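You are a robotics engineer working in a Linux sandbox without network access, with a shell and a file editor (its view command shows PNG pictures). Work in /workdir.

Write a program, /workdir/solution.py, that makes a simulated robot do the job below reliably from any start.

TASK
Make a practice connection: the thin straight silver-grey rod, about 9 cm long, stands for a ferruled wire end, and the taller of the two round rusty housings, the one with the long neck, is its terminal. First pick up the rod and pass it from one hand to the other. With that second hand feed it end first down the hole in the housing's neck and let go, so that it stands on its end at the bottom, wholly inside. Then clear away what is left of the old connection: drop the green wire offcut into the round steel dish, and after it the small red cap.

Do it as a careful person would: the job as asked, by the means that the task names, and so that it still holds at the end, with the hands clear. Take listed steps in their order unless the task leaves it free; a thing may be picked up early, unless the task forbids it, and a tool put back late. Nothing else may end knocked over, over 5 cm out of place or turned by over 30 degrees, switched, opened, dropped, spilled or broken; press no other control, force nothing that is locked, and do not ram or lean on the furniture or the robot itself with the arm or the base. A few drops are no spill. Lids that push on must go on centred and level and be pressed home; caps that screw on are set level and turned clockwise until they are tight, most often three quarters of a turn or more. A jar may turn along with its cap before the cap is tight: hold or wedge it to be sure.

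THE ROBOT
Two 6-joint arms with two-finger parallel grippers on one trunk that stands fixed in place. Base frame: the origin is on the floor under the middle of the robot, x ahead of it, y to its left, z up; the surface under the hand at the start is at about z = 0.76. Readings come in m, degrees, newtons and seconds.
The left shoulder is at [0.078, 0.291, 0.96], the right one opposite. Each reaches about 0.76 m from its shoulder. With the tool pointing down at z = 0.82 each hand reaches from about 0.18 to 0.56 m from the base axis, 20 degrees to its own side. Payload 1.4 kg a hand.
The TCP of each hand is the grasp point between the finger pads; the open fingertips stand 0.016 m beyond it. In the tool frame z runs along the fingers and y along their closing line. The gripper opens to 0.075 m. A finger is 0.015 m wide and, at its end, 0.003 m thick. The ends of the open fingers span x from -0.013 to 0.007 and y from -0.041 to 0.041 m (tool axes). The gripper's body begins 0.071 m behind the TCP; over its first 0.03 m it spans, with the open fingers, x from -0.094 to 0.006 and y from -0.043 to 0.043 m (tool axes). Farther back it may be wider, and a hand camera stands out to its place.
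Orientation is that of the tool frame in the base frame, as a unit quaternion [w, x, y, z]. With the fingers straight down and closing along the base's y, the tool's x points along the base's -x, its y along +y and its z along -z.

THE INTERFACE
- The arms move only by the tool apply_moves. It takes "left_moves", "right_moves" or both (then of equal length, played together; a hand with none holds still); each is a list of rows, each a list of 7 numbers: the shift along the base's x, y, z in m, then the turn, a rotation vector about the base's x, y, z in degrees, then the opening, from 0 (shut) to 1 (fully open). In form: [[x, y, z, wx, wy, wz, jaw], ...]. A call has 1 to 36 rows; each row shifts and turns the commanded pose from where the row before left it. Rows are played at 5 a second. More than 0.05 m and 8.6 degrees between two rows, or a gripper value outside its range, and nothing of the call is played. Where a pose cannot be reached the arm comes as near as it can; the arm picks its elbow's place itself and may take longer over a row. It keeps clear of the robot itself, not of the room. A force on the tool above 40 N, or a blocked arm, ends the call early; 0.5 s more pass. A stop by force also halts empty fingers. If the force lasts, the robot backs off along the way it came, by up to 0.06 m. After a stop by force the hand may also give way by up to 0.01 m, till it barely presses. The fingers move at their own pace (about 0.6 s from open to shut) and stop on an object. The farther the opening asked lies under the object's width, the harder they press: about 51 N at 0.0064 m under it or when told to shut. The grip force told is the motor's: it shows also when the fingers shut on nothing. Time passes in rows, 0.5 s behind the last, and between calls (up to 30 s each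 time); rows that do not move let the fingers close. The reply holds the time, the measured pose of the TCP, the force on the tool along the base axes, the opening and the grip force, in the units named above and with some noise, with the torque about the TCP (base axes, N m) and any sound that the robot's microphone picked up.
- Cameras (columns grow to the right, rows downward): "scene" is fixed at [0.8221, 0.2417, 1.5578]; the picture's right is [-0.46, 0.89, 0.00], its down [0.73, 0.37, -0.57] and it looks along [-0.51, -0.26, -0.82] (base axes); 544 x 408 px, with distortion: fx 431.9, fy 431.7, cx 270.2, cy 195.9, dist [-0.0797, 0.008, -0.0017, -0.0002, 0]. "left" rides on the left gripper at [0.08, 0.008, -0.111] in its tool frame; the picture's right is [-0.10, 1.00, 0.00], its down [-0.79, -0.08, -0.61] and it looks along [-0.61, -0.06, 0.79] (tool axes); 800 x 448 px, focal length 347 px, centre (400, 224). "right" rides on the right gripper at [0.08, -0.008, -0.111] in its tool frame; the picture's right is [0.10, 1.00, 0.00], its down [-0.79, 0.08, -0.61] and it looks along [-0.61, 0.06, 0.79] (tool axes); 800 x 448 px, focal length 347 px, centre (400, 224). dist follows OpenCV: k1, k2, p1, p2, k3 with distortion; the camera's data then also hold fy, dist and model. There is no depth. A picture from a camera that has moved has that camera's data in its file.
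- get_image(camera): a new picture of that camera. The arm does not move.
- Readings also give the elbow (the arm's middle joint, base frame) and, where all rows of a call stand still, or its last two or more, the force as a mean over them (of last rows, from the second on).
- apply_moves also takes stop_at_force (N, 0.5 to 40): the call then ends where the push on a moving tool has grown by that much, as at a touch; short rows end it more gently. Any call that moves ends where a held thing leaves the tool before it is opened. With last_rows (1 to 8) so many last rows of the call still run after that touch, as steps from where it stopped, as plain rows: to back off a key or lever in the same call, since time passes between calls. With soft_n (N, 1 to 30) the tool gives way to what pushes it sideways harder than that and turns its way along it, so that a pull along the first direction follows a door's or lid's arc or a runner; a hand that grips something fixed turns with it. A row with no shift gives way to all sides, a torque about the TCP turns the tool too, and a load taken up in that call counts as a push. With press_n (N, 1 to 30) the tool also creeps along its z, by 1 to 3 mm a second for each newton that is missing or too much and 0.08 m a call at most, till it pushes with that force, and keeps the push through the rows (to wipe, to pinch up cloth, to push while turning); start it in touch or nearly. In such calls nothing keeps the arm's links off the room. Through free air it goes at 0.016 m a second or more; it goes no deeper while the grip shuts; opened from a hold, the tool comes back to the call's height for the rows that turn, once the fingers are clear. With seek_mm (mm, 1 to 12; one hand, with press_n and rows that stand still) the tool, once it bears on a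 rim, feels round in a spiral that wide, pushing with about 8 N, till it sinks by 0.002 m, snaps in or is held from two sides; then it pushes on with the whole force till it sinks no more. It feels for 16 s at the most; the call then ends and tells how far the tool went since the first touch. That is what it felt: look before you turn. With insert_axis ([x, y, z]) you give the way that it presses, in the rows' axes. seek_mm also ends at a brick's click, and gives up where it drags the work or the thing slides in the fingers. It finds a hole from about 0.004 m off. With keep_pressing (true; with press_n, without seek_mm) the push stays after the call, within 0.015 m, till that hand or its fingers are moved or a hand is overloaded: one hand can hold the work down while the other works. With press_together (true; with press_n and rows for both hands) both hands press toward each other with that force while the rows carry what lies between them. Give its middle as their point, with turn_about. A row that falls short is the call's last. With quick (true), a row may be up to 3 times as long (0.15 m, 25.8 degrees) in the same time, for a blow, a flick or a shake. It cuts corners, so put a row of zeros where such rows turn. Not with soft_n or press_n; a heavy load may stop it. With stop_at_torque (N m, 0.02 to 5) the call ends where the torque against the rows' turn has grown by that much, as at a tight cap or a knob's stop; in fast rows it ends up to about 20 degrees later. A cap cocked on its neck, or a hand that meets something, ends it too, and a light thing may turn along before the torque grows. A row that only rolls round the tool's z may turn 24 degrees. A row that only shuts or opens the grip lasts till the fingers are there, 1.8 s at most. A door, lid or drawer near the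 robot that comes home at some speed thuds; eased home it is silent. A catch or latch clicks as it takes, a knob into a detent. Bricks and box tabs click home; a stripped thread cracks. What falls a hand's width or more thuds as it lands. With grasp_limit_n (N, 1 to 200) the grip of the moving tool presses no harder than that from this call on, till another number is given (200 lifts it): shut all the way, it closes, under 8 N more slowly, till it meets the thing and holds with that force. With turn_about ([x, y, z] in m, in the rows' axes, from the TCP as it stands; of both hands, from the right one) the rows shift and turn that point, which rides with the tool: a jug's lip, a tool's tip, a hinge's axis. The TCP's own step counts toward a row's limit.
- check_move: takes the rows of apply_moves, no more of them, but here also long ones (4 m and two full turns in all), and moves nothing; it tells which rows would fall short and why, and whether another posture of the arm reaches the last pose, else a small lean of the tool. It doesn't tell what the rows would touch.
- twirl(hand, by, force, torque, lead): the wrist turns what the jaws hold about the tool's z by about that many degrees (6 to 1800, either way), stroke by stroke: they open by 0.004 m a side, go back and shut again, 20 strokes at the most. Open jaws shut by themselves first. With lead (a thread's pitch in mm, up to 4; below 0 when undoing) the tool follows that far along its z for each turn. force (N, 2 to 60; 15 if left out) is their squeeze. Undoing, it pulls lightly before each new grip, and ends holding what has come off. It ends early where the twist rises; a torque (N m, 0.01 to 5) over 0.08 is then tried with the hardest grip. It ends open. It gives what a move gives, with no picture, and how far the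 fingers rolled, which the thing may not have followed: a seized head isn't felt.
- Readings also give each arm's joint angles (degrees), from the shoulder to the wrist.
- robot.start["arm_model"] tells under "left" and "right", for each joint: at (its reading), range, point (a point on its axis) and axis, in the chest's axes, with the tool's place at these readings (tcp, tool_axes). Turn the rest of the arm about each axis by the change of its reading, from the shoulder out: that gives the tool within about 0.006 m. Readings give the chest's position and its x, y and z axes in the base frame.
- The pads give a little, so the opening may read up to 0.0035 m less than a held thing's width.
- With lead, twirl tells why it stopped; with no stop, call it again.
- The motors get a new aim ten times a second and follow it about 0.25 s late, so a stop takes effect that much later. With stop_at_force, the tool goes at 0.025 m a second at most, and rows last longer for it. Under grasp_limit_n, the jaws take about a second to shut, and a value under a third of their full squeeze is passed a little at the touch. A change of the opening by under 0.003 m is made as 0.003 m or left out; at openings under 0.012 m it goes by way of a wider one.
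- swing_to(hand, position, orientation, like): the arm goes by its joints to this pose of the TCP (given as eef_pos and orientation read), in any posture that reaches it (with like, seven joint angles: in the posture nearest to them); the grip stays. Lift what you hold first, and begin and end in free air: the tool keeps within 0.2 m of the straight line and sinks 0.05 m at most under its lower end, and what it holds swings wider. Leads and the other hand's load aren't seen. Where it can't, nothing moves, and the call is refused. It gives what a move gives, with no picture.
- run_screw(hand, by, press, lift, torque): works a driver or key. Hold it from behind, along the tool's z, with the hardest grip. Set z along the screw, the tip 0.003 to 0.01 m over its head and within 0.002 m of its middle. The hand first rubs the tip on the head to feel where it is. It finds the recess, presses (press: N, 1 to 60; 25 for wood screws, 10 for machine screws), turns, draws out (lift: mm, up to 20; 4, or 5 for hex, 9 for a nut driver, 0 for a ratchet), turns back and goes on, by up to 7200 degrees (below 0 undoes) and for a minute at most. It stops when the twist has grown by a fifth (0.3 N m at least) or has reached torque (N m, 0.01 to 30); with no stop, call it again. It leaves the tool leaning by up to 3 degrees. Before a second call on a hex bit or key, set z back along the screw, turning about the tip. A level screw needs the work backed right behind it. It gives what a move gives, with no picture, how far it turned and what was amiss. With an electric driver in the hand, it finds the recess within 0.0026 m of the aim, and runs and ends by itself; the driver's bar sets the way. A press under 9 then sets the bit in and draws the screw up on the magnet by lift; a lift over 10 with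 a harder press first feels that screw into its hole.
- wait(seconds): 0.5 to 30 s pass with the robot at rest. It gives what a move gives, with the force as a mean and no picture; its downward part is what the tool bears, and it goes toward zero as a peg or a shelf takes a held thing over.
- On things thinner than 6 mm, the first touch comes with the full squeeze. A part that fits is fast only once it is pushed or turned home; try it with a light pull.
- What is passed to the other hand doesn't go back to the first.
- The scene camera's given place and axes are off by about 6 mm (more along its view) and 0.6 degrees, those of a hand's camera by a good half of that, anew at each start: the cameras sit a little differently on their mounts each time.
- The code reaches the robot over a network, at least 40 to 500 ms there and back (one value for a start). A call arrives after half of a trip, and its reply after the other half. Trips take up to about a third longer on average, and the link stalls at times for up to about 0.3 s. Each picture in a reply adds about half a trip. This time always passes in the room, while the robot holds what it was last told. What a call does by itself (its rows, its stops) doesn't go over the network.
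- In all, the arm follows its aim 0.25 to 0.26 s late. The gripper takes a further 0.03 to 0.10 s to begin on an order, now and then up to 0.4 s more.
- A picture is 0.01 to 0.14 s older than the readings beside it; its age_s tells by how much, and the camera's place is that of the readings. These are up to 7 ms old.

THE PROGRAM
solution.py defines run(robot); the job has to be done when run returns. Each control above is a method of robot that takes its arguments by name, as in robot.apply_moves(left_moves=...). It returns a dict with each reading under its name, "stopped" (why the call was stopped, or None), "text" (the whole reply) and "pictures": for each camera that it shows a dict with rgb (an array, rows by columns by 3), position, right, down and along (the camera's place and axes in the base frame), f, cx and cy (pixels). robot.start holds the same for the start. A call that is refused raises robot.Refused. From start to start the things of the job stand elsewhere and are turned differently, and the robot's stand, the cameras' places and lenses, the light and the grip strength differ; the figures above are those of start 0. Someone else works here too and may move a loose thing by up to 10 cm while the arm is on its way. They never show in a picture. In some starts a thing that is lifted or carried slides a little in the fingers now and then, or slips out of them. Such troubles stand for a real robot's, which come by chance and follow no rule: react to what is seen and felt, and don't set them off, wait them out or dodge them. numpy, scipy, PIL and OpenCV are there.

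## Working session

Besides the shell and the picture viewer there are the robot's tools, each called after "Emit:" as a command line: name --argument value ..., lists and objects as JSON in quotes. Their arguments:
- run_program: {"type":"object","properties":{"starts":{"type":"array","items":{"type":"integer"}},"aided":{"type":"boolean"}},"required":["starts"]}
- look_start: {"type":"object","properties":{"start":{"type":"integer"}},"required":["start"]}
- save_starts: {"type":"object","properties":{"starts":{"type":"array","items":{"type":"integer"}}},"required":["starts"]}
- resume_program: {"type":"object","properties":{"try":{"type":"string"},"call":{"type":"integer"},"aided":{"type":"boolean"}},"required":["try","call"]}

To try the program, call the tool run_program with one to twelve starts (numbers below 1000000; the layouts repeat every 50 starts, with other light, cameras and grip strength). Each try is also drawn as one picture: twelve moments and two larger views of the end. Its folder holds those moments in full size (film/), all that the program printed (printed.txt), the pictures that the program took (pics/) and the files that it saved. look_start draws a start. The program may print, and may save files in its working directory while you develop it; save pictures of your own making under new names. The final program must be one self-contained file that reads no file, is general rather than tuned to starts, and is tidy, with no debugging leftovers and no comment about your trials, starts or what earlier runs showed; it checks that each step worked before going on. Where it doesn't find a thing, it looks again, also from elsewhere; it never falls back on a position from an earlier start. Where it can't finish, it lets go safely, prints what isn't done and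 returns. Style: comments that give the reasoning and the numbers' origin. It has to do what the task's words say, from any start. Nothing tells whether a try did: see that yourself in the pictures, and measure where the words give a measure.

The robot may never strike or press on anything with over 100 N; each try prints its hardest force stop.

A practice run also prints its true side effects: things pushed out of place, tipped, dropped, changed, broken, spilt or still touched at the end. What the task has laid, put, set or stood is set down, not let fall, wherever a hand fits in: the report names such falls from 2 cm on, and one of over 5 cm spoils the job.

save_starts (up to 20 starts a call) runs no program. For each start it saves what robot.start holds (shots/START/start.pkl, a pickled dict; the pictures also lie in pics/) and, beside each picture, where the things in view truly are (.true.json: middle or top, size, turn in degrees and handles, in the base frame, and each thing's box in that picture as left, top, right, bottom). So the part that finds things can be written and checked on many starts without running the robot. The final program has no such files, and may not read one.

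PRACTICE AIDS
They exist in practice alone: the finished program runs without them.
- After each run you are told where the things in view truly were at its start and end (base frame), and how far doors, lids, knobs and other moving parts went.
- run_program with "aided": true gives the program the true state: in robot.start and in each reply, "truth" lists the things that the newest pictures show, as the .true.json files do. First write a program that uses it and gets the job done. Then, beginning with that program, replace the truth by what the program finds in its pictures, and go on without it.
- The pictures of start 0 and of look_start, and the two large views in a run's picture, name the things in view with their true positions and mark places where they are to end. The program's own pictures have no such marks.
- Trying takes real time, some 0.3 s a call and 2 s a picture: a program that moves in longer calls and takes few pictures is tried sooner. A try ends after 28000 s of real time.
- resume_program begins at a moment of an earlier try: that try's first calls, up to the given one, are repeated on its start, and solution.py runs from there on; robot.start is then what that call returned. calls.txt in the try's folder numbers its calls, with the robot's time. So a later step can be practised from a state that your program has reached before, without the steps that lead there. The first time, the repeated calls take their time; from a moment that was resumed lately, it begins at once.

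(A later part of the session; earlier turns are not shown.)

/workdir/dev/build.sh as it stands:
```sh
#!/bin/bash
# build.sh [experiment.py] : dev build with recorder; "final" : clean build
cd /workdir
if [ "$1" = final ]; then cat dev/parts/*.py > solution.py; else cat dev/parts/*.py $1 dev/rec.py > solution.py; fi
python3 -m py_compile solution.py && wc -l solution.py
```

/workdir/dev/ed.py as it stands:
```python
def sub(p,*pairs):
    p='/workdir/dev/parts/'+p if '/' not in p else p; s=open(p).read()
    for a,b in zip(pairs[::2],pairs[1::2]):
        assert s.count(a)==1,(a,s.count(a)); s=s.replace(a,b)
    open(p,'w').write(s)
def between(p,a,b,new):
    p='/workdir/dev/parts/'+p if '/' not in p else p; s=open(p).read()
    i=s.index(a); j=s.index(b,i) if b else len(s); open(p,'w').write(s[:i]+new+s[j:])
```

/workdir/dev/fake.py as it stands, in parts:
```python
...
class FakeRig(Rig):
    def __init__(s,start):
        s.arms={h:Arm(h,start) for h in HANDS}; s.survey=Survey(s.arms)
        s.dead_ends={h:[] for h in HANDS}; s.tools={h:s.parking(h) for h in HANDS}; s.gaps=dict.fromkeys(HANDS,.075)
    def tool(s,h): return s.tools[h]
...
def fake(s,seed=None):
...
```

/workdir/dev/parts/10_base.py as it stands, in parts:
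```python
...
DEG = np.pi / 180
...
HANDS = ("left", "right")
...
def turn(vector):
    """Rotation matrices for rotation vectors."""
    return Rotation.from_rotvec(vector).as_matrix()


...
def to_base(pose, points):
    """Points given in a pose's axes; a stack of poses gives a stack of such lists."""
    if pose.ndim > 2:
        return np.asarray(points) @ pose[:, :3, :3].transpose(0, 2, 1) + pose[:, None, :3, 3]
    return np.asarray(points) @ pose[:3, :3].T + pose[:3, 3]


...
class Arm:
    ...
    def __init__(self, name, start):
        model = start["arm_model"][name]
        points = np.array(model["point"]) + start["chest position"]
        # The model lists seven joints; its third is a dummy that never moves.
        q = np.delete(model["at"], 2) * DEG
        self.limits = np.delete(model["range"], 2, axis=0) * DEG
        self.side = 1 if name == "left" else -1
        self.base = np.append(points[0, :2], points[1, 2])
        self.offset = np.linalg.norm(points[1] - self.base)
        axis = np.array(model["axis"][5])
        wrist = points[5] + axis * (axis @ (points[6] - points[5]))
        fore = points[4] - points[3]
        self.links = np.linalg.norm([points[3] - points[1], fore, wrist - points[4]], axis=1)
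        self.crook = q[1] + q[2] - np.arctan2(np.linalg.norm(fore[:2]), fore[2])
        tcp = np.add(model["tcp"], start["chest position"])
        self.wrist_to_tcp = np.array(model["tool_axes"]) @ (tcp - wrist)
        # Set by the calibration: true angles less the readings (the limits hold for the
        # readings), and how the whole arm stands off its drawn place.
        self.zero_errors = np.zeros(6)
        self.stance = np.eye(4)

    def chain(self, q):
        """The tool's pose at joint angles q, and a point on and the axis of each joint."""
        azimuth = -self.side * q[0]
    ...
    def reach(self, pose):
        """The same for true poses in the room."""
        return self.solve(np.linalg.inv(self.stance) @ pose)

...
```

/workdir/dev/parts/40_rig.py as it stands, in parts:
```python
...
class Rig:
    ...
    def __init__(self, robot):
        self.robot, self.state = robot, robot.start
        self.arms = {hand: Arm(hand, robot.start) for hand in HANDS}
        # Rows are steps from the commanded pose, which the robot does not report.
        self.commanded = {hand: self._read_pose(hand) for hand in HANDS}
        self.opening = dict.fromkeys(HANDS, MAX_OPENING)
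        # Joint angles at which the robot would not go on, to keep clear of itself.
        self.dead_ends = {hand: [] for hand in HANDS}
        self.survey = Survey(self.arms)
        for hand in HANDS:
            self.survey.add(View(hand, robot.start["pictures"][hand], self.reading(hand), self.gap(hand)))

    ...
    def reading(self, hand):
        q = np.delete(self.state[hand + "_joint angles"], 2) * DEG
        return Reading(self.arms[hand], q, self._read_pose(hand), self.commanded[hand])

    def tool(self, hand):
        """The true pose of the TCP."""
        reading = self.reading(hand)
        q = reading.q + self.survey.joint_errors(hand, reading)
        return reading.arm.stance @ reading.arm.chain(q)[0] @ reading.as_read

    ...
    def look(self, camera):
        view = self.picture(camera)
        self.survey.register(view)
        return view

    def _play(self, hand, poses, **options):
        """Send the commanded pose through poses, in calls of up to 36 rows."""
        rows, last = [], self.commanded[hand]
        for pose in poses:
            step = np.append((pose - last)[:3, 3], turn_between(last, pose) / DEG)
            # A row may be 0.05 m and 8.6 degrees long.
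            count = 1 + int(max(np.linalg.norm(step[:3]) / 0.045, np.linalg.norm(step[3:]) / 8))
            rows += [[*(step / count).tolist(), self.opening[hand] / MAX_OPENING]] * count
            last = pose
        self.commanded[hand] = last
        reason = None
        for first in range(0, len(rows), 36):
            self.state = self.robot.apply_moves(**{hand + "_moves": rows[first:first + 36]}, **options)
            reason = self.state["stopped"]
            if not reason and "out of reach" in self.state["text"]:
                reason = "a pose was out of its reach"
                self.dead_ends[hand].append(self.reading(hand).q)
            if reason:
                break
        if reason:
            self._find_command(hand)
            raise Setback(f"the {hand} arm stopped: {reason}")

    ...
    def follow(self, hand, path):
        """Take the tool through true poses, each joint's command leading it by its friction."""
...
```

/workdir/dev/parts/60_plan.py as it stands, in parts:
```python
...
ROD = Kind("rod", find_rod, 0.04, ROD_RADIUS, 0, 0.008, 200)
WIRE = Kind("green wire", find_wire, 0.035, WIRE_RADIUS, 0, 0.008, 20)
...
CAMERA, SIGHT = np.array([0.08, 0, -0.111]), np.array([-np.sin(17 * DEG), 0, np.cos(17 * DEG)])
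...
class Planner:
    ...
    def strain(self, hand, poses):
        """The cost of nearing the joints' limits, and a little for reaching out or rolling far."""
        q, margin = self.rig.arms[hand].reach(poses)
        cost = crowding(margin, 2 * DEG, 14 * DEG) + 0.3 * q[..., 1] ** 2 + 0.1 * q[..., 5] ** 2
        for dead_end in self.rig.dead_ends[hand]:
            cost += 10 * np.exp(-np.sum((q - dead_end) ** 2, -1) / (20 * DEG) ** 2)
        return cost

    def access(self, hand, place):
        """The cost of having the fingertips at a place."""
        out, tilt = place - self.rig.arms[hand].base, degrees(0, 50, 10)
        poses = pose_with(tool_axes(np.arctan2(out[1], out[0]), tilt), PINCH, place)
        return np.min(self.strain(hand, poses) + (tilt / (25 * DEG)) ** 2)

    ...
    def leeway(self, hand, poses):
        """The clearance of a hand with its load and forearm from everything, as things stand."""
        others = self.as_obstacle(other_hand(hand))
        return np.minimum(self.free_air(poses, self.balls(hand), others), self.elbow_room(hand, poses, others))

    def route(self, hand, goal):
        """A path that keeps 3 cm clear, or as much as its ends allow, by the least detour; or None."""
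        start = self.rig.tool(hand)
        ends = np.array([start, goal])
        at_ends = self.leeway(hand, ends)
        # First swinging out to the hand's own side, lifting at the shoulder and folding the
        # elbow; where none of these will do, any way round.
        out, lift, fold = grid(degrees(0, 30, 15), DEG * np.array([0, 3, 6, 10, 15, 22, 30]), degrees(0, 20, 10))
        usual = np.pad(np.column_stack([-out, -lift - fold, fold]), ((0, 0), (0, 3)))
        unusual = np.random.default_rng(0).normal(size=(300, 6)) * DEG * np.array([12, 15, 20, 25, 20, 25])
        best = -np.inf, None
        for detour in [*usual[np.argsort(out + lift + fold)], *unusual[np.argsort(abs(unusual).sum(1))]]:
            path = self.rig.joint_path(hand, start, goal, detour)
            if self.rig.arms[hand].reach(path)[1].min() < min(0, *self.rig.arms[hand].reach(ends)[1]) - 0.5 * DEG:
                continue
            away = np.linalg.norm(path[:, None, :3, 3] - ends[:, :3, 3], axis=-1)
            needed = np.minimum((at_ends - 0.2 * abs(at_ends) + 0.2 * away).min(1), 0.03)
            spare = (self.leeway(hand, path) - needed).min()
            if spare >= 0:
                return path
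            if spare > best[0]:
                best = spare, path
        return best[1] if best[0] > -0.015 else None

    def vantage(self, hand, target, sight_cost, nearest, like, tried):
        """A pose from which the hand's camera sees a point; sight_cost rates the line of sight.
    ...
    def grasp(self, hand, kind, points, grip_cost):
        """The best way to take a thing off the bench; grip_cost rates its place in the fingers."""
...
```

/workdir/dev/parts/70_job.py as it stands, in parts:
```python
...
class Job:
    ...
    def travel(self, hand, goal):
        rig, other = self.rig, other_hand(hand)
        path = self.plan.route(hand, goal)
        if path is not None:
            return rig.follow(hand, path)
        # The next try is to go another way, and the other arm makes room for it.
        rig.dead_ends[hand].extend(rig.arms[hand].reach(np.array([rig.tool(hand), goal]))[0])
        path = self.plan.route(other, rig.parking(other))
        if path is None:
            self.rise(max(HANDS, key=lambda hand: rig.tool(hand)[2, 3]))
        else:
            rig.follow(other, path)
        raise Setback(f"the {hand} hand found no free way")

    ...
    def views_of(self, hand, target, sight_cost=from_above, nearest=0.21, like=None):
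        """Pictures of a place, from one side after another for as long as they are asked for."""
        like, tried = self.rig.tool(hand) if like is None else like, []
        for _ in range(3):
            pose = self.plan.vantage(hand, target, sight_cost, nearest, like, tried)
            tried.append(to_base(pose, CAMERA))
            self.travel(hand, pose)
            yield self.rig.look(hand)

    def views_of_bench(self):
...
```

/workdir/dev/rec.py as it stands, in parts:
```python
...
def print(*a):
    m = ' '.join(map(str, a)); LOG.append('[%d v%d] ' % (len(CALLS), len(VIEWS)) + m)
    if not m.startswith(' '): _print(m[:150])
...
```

```bash
cd /workdir/dev && python3 - <<'E'
from ed import *
sub('60_plan.py','''        return best[1] if best[0] > -0.015 else None
''','''        if best[0] > -0.015:
            return best[1]
        arm.dead_ends.extend(q)
        return None
''','''        start = self.rig.tool(hand)
        ends = np.array([start, goal])
        at_ends = self.leeway(hand, ends)
''','''        arm, start = self.rig.arms[hand], self.rig.tool(hand)
        ends = np.array([start, goal])
        at_ends, (q, margins) = self.leeway(hand, ends), arm.reach(ends)
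''','''            if self.rig.arms[hand].reach(path)[1].min() < min(0, *self.rig.arms[hand].reach(ends)[1]) - 0.5 * DEG:''',
'''            if arm.reach(path)[1].min() < min(0, *margins) - 0.5 * DEG:''',
'''        q, margin = self.rig.arms[hand].reach(poses)
        cost = crowding''','''        arm = self.rig.arms[hand]
        q, margin = arm.reach(poses)
        cost = crowding''','for dead_end in self.rig.dead_ends[hand]:','for dead_end in arm.dead_ends:')
sub('40_rig.py','''        # Joint angles at which the robot would not go on, to keep clear of itself.
        self.dead_ends = {hand: [] for hand in HANDS}
''','','self.dead_ends[hand].append(self.reading(hand).q)','self.arms[hand].dead_ends.append(self.reading(hand).q)')
sub('10_base.py','''        self.stance = np.eye(4)
''','''        self.stance = np.eye(4)
        # Joint angles from or to which no way was found, or at which the robot would not go on.
        self.dead_ends = []
''')
sub('70_job.py','''        # The next try is to go another way, and the other arm makes room for it.
        rig.dead_ends[hand].extend(rig.arms[hand].reach(np.array([rig.tool(hand), goal]))[0])
''','''        # The other arm makes room for the next try.
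''','''        for _ in range(3):
            pose = self.plan.vantage(hand, target, sight_cost, nearest, like, tried)
            tried.append(to_base(pose, CAMERA))
            self.travel(hand, pose)
            yield self.rig.look(hand)
''','''        for _ in range(6):
            pose = self.plan.vantage(hand, target, sight_cost, nearest, like, tried)
            path = self.plan.route(hand, pose)
            if path is not None:
                tried.append(to_base(pose, CAMERA))
                self.rig.follow(hand, path)
                yield self.rig.look(hand)
            if len(tried) == 3:
                return
''','tries=8','tries=12')
sub('/workdir/dev/fake.py',"s.dead_ends={h:[] for h in HANDS}; ","")
E
cat > t_grasps.py <<'E'
from fake import *
from multiprocessing import Pool
def one(s):
    rig,R,P,rod,wire=fake(s); o=f'{s} '
    for kind,pts,gc in ((ROD,rod,cost_for_passing),(WIRE,wire,cost_for_carrying)):
        g=min([P.grasp(h,kind,pts,gc) for h in HANDS],key=lambda g:g.cost+(kind is WIRE)*P.access(g.hand,R.dish))
        e=Rotation.from_matrix(g.pose[:3,:3]@turn([0,np.pi,0])).as_euler('ZXY')/DEG
        o+=f"| {g.hand[0]} c{g.cost:.1f} t{-e[2]:.0f} o{g.opening*1e3:.0f} "
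    return o
with Pool(2) as p: L=p.map(one,range(40))
for i in range(20): print(L[i].ljust(52),L[i+20])
E
python3 t_grasps.py
```

```text
0 | r c0.3 t0 o24 | l c0.9 t12 o25                   20 | r c0.5 t3 o24 | l c0.7 t0 o25 
1 | r c0.3 t3 o24 | l c4.0 t-27 o25                  21 | r c0.5 t0 o24 | l c0.4 t3 o25 
2 | r c0.2 t0 o24 | l c1.4 t21 o25                   22 | r c0.3 t3 o24 | l c0.9 t15 o25 
3 | r c0.5 t3 o24 | l c1.0 t15 o25                   23 | r c0.2 t0 o24 | l c2.2 t30 o25 
4 | r c0.2 t0 o24 | l c0.8 t12 o25                   24 | r c0.6 t6 o24 | l c2.4 t33 o25 
5 | r c6.1 t42 o24 | l c1.2 t-9 o25                  25 | r c1.1 t9 o24 | l c0.5 t0 o25 
6 | l c1.1 t0 o27 | l c4.1 t-27 o25                  26 | r c0.4 t3 o24 | l c1.2 t18 o25 
7 | r c0.4 t0 o24 | l c0.6 t6 o25                    27 | r c0.3 t0 o24 | l c0.4 t3 o25 
8 | r c0.4 t0 o24 | l c1.9 t24 o25                   28 | r c1.0 t-3 o24 | l c2.1 t30 o25 
9 | r c0.3 t3 o24 | l c2.3 t-9 o25                   29 | r c1.4 t-12 o24 | l c1.3 t0 o25 
10 | r c0.5 t3 o24 | l c0.5 t3 o25                   30 | r c0.3 t0 o24 | l c1.6 t24 o25 
11 | r c0.3 t0 o24 | l c6.9 t42 o25                  31 | r c0.4 t0 o24 | l c0.6 t3 o25 
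12 | r c0.6 t0 o24 | l c0.6 t3 o25                   32 | r c0.7 t3 o24 | l c2.1 t30 o25 
13 | r c0.2 t0 o24 | l c1.3 t-9 o25                  33 | r c0.3 t3 o24 | l c1.9 t27 o25 
14 | r c0.4 t0 o24 | l c1.0 t15 o25                  34 | r c0.6 t0 o24 | l c4.4 t-9 o28 
15 | r c0.5 t0 o24 | l c0.7 t0 o25                   35 | r c0.4 t3 o24 | l c0.9 t15 o25 
16 | r c0.3 t3 o24 | l c0.6 t0 o25                   36 | r c0.4 t0 o24 | l c1.6 t24 o25 
17 | r c0.2 t0 o24 | l c1.1 t18 o25                  37 | r c0.2 t0 o24 | l c3.5 t-24 o25 
18 | r c0.5 t0 o24 | l c12.8 t42 o28                 38 | r c0.7 t0 o24 | l c0.9 t15 o25 
19 | r c0.3 t3 o24 | l c5.2 t42 o25                  39 | r c0.8 t0 o24 | l c4.6 t-27 o25 
```

```bash
cd /workdir && dev/build.sh final && awk 'length>100' solution.py | wc -l && awk 'length>105' solution.py | wc -l; awk 'length>100 {print FILENAME":"FNR": "$0}' dev/parts/*.py | sed 's/dev.parts.//' ; python3 -m pyflakes solution.py 2>&1 | head; which flake8 pylint black pycodestyle
```

```text
1785 solution.py
61
29
20_survey.py:97:             warm = values[values[:, 0] > 0] if np.any(values[:, 0] > 0) else np.array([[5, .15, -.2]])
20_survey.py:124:                                            .03, .01, .01, .06, .06, .08, .25, .25]), [.003, .002, .001])
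20_survey.py:196:             arm.zero_errors, arm.stance = errors[:6], make_pose(tilt, arm.base + shift - tilt @ arm.base)
20_survey.py:212:             slope[:, own] = self.STANCE + np.pad(slope[:, view.slack] @ reading.causes, ((0, 0), (0, 5)))
20_survey.py:221:         return (view.sample(view.bare, points) * (view.coarseness(points) < limit)).astype(np.float32)
20_survey.py:278:                 (spots, slope), (others, other_slope) = self._hit(view, rays), self._hit(other, other_rays)
30_find.py:38:         tips.append((np.array([columns[end].mean(), rows.min()]) + 0.5) / zoom - 0.5 + (u - half, v - half))
30_find.py:121:     for points in blobs(cv2.morphologyEx(crimson.astype(np.uint8), cv2.MORPH_OPEN, np.ones((3, 3))), patch):
30_find.py:164:         shine = np.minimum(shine, np.minimum(light - light_beside + 0.3, 2 * (grey - grey_beside - 0.1)))
30_find.py:169:     alike = abs(np.roll(colours, gap, 0) - np.roll(colours, -gap, 0)) @ np.float32([0.4, 1, 1]) < 0.3
30_find.py:178:         finger = np.array([[x, y, z] for back, thickness, z in ((-0.005, 0.004, 0.016), (-0.094, 0.027, -0.06))
30_find.py:198:         warp = np.column_stack([way, across, middle - half_length * way - half_width * across])[::-1]
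30_find.py:200:                                 flags=cv2.INTER_LINEAR | cv2.WARP_INVERSE_MAP, borderValue=(np.nan,) * 3)
30_find.py:226:             slope, shift = np.polyfit(offsets[first + 1:last], drift, 1, w=np.sqrt(weights.sum(0)) + 1e-4)
30_find.py:244:     change = np.maximum(np.maximum(now - cv2.dilate(then, nearby), cv2.erode(then, nearby) - now), 0)
30_find.py:246:     angle, offset = grid(np.arctan2(way[0], way[2]) + degrees(-45, 45, 1), np.arange(-0.01, 0.0101, 0.001))
30_find.py:262:     gathered = np.cumsum(np.where(strength > np.clip(np.percentile(strength, 85) / 2, 2.5, 4.5), 1, -0.5))
30_find.py:278:     rise = cv2.morphologyEx(blue, cv2.MORPH_TOPHAT, cv2.getStructuringElement(cv2.MORPH_ELLIPSE, (15, 15)))
30_find.py:299:     top = cv2.dilate(cv2.morphologyEx(top, cv2.MORPH_OPEN, np.ones((3, 3))), np.ones((3, 3)))[1::3, 1::3]
40_rig.py:29:             self.survey.add(View(hand, robot.start["pictures"][hand], self.reading(hand), self.gap(hand)))
40_rig.py:33:         return make_pose(Rotation.from_quat([x, y, z, w]).as_matrix(), self.state[hand + "_eef_pos"])
40_rig.py:74:             self.state = self.robot.apply_moves(**{hand + "_moves": rows[first:first + 36]}, **options)
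40_rig.py:108:             there = Reading(arm, q - arm.zero_errors, pose, arm.chain(q - arm.zero_errors + lead)[0])
40_rig.py:159:         return [make_pose(tool_axes(side * heading * DEG, tilt * DEG, side * swing * DEG), [x, side * y, z])
50_room.py:93:         off = np.maximum(tubes[:, :2] - (x.max(), y.max()), (x.min(), y.min()) - tubes[:, :2]).max(1)
50_room.py:99:             gap = np.hypot(np.maximum(beside, 0), np.maximum(above, 0)) + np.minimum(np.maximum(beside, above), 0)
50_room.py:102:             nearest = np.minimum(nearest, np.sqrt((x - cx) ** 2 + (y - cy) ** 2 + (z - cz) ** 2) - radius)
60_plan.py:54:     """The rod's points where it leaves the pads by their front corner, at an angle to the fingers."""
60_plan.py:86:     cost = ((np.hypot(x, z) - 0.073) / 0.003) ** 2 + ((np.arctan2(x, z) - 55 * DEG) / (8 * DEG)) ** 2
60_plan.py:96:     """Picks poses out of grids of candidates, by how well they are reached and how free they are."""
60_plan.py:142:         return np.minimum(self.free_air(poses, self.balls(hand), others), self.elbow_room(hand, poses, others))
60_plan.py:145:         """A path that keeps 3 cm clear, or as much as its ends allow, by the least detour; or None."""
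60_plan.py:151:         out, lift, fold = grid(degrees(0, 30, 15), DEG * np.array([0, 3, 6, 10, 15, 22, 30]), degrees(0, 20, 10))
60_plan.py:153:         unusual = np.random.default_rng(0).normal(size=(300, 6)) * DEG * np.array([12, 15, 20, 25, 20, 25])
60_plan.py:155:         for detour in [*usual[np.argsort(out + lift + fold)], *unusual[np.argsort(abs(unusual).sum(1))]]:
60_plan.py:185:         cost = self.strain(hand, poses) + sight_cost(sights) + 8 * (distance - nearest) + 6 * aside ** 2
60_plan.py:228:             total, i = cheapest(cost, lambda i: crowding(self.room.clearance(poses[i], balls), 0.003, 0.02))
60_plan.py:238:         places = np.column_stack(grid(np.arange(0.34, 0.5, 0.035), np.arange(-0.15, 0.16, 0.05), (0.83, 0.87, 0.92)))
60_plan.py:243:                       + 12 * np.maximum(np.linalg.norm((below - self.rig.arms[taker].base)[:, :2], axis=1) - 0.42, 0))
60_plan.py:244:         place, azimuth, slope = grid(np.arange(len(places)), degrees(0, 330, 30), degrees(90, 165, 15))
60_plan.py:248:         costs = {hand: self.strain(hand, poses[hand]) + 1.5 * (1 + poses[hand][..., 2, 2]) ** 2 for hand in HANDS}
60_plan.py:252:         cost = (place_cost[place, None, None] + costs[giver][..., None] + costs[taker][:, None] + between)
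60_plan.py:257:                                        self.free_air(poses[taker][n, j], balls[taker])), 0.015, 0.04)
60_plan.py:268:         gaps = np.linalg.norm(to_base(poses, balls[:, :3])[:, :, None] - to_base(pose, balls[:, :3]), axis=-1)
60_plan.py:275:         poses = (holder @ rod_frame(rod[-1], rod[0]) @ make_pose(turn(np.outer(roll, UP)), np.zeros(3))
60_plan.py:284:         """Cost and poses for the rod's tip just over the hole, and for the rod as deep as it goes."""
60_plan.py:287:         heading, lean, ahead, depth = grid(np.arctan2(out[1], out[0]) + degrees(-30, 30, 15), degrees(-9, 9, 3),
60_plan.py:288:                                            np.arange(-0.006, 0.0141, 0.002), np.arange(-0.02, 0.025, 0.002))
60_plan.py:294:         above = pose_with(tool_axes(heading[:, None], tilt[:, None] + extra), rod[-1], mouth + 0.015 * UP)
60_plan.py:298:         cost = (np.where(fall < 0.055, 200 * fall, np.inf) + self.strain(hand, deep) + above_cost.min(1)
60_plan.py:302:         total, i = cheapest(cost, lambda i: crowding(self.room.clearance(deep[i], balls), 0.004, 0.009)
60_plan.py:326:         total, i = cheapest(cost, lambda i: crowding(self.room.clearance(poses[i], balls), 0.0, 0.004))
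70_job.py:10:     line = np.linspace(points, np.roll(points, -1, 0), 12)[:, :max(len(points) - 1, 1)].reshape(-1, 3)
70_job.py:177:         places = np.column_stack(grid(np.arange(0.36, 0.49, 0.03), side * np.arange(-0.1, 0.36, 0.04), [BENCH_Z + 0.002]))
70_job.py:235:             any(room.sees_mouth(view) for view in self.views_of(other_hand(hand), known, nearest=0.28))
70_job.py:247:             print("  bore", room.sees_mouth(view), room.mouth - known, steel_in_bore(view, room.mouth))  #DEV
70_job.py:266:                 print("  bore", hand, room.sees_mouth(view), np.arccos(unit(view.pose[:3, 3] - room.mouth)[2]) / DEG, steel_in_bore(view, room.mouth))  #DEV
70_job.py:277:             hands, grip_cost = ([self.second], cost_for_feeding) if self.second else (HANDS, cost_for_passing)
70_job.py:287:             print("The rod went down the hole and is nowhere outside, but does not show in the dark.")
70_job.py:318:         pose, opening = self.lower(hand, places, degrees(-120, 120, 15), np.vstack([find_nuts(view, known), self.scraps]))
70_job.py:335:         """Let things come to rest, take stock of what the hands hold, and lift them off the bench."""
python3.13: No module named pyflakeswhich: no flake8 in (/usr/local/sbin:/usr/local/bin:/usr/sbin:/usr/bin:/sbin:/bin)
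which: no pylint in (/usr/local/sbin:/usr/local/bin:/usr/sbin:/usr/bin:/sbin:/bin)
which: no black in (/usr/local/sbin:/usr/local/bin:/usr/sbin:/usr/bin:/sbin:/bin)
which: no pycodestyle in (/usr/local/sbin:/usr/local/bin:/usr/sbin:/usr/bin:/sbin:/bin)
```

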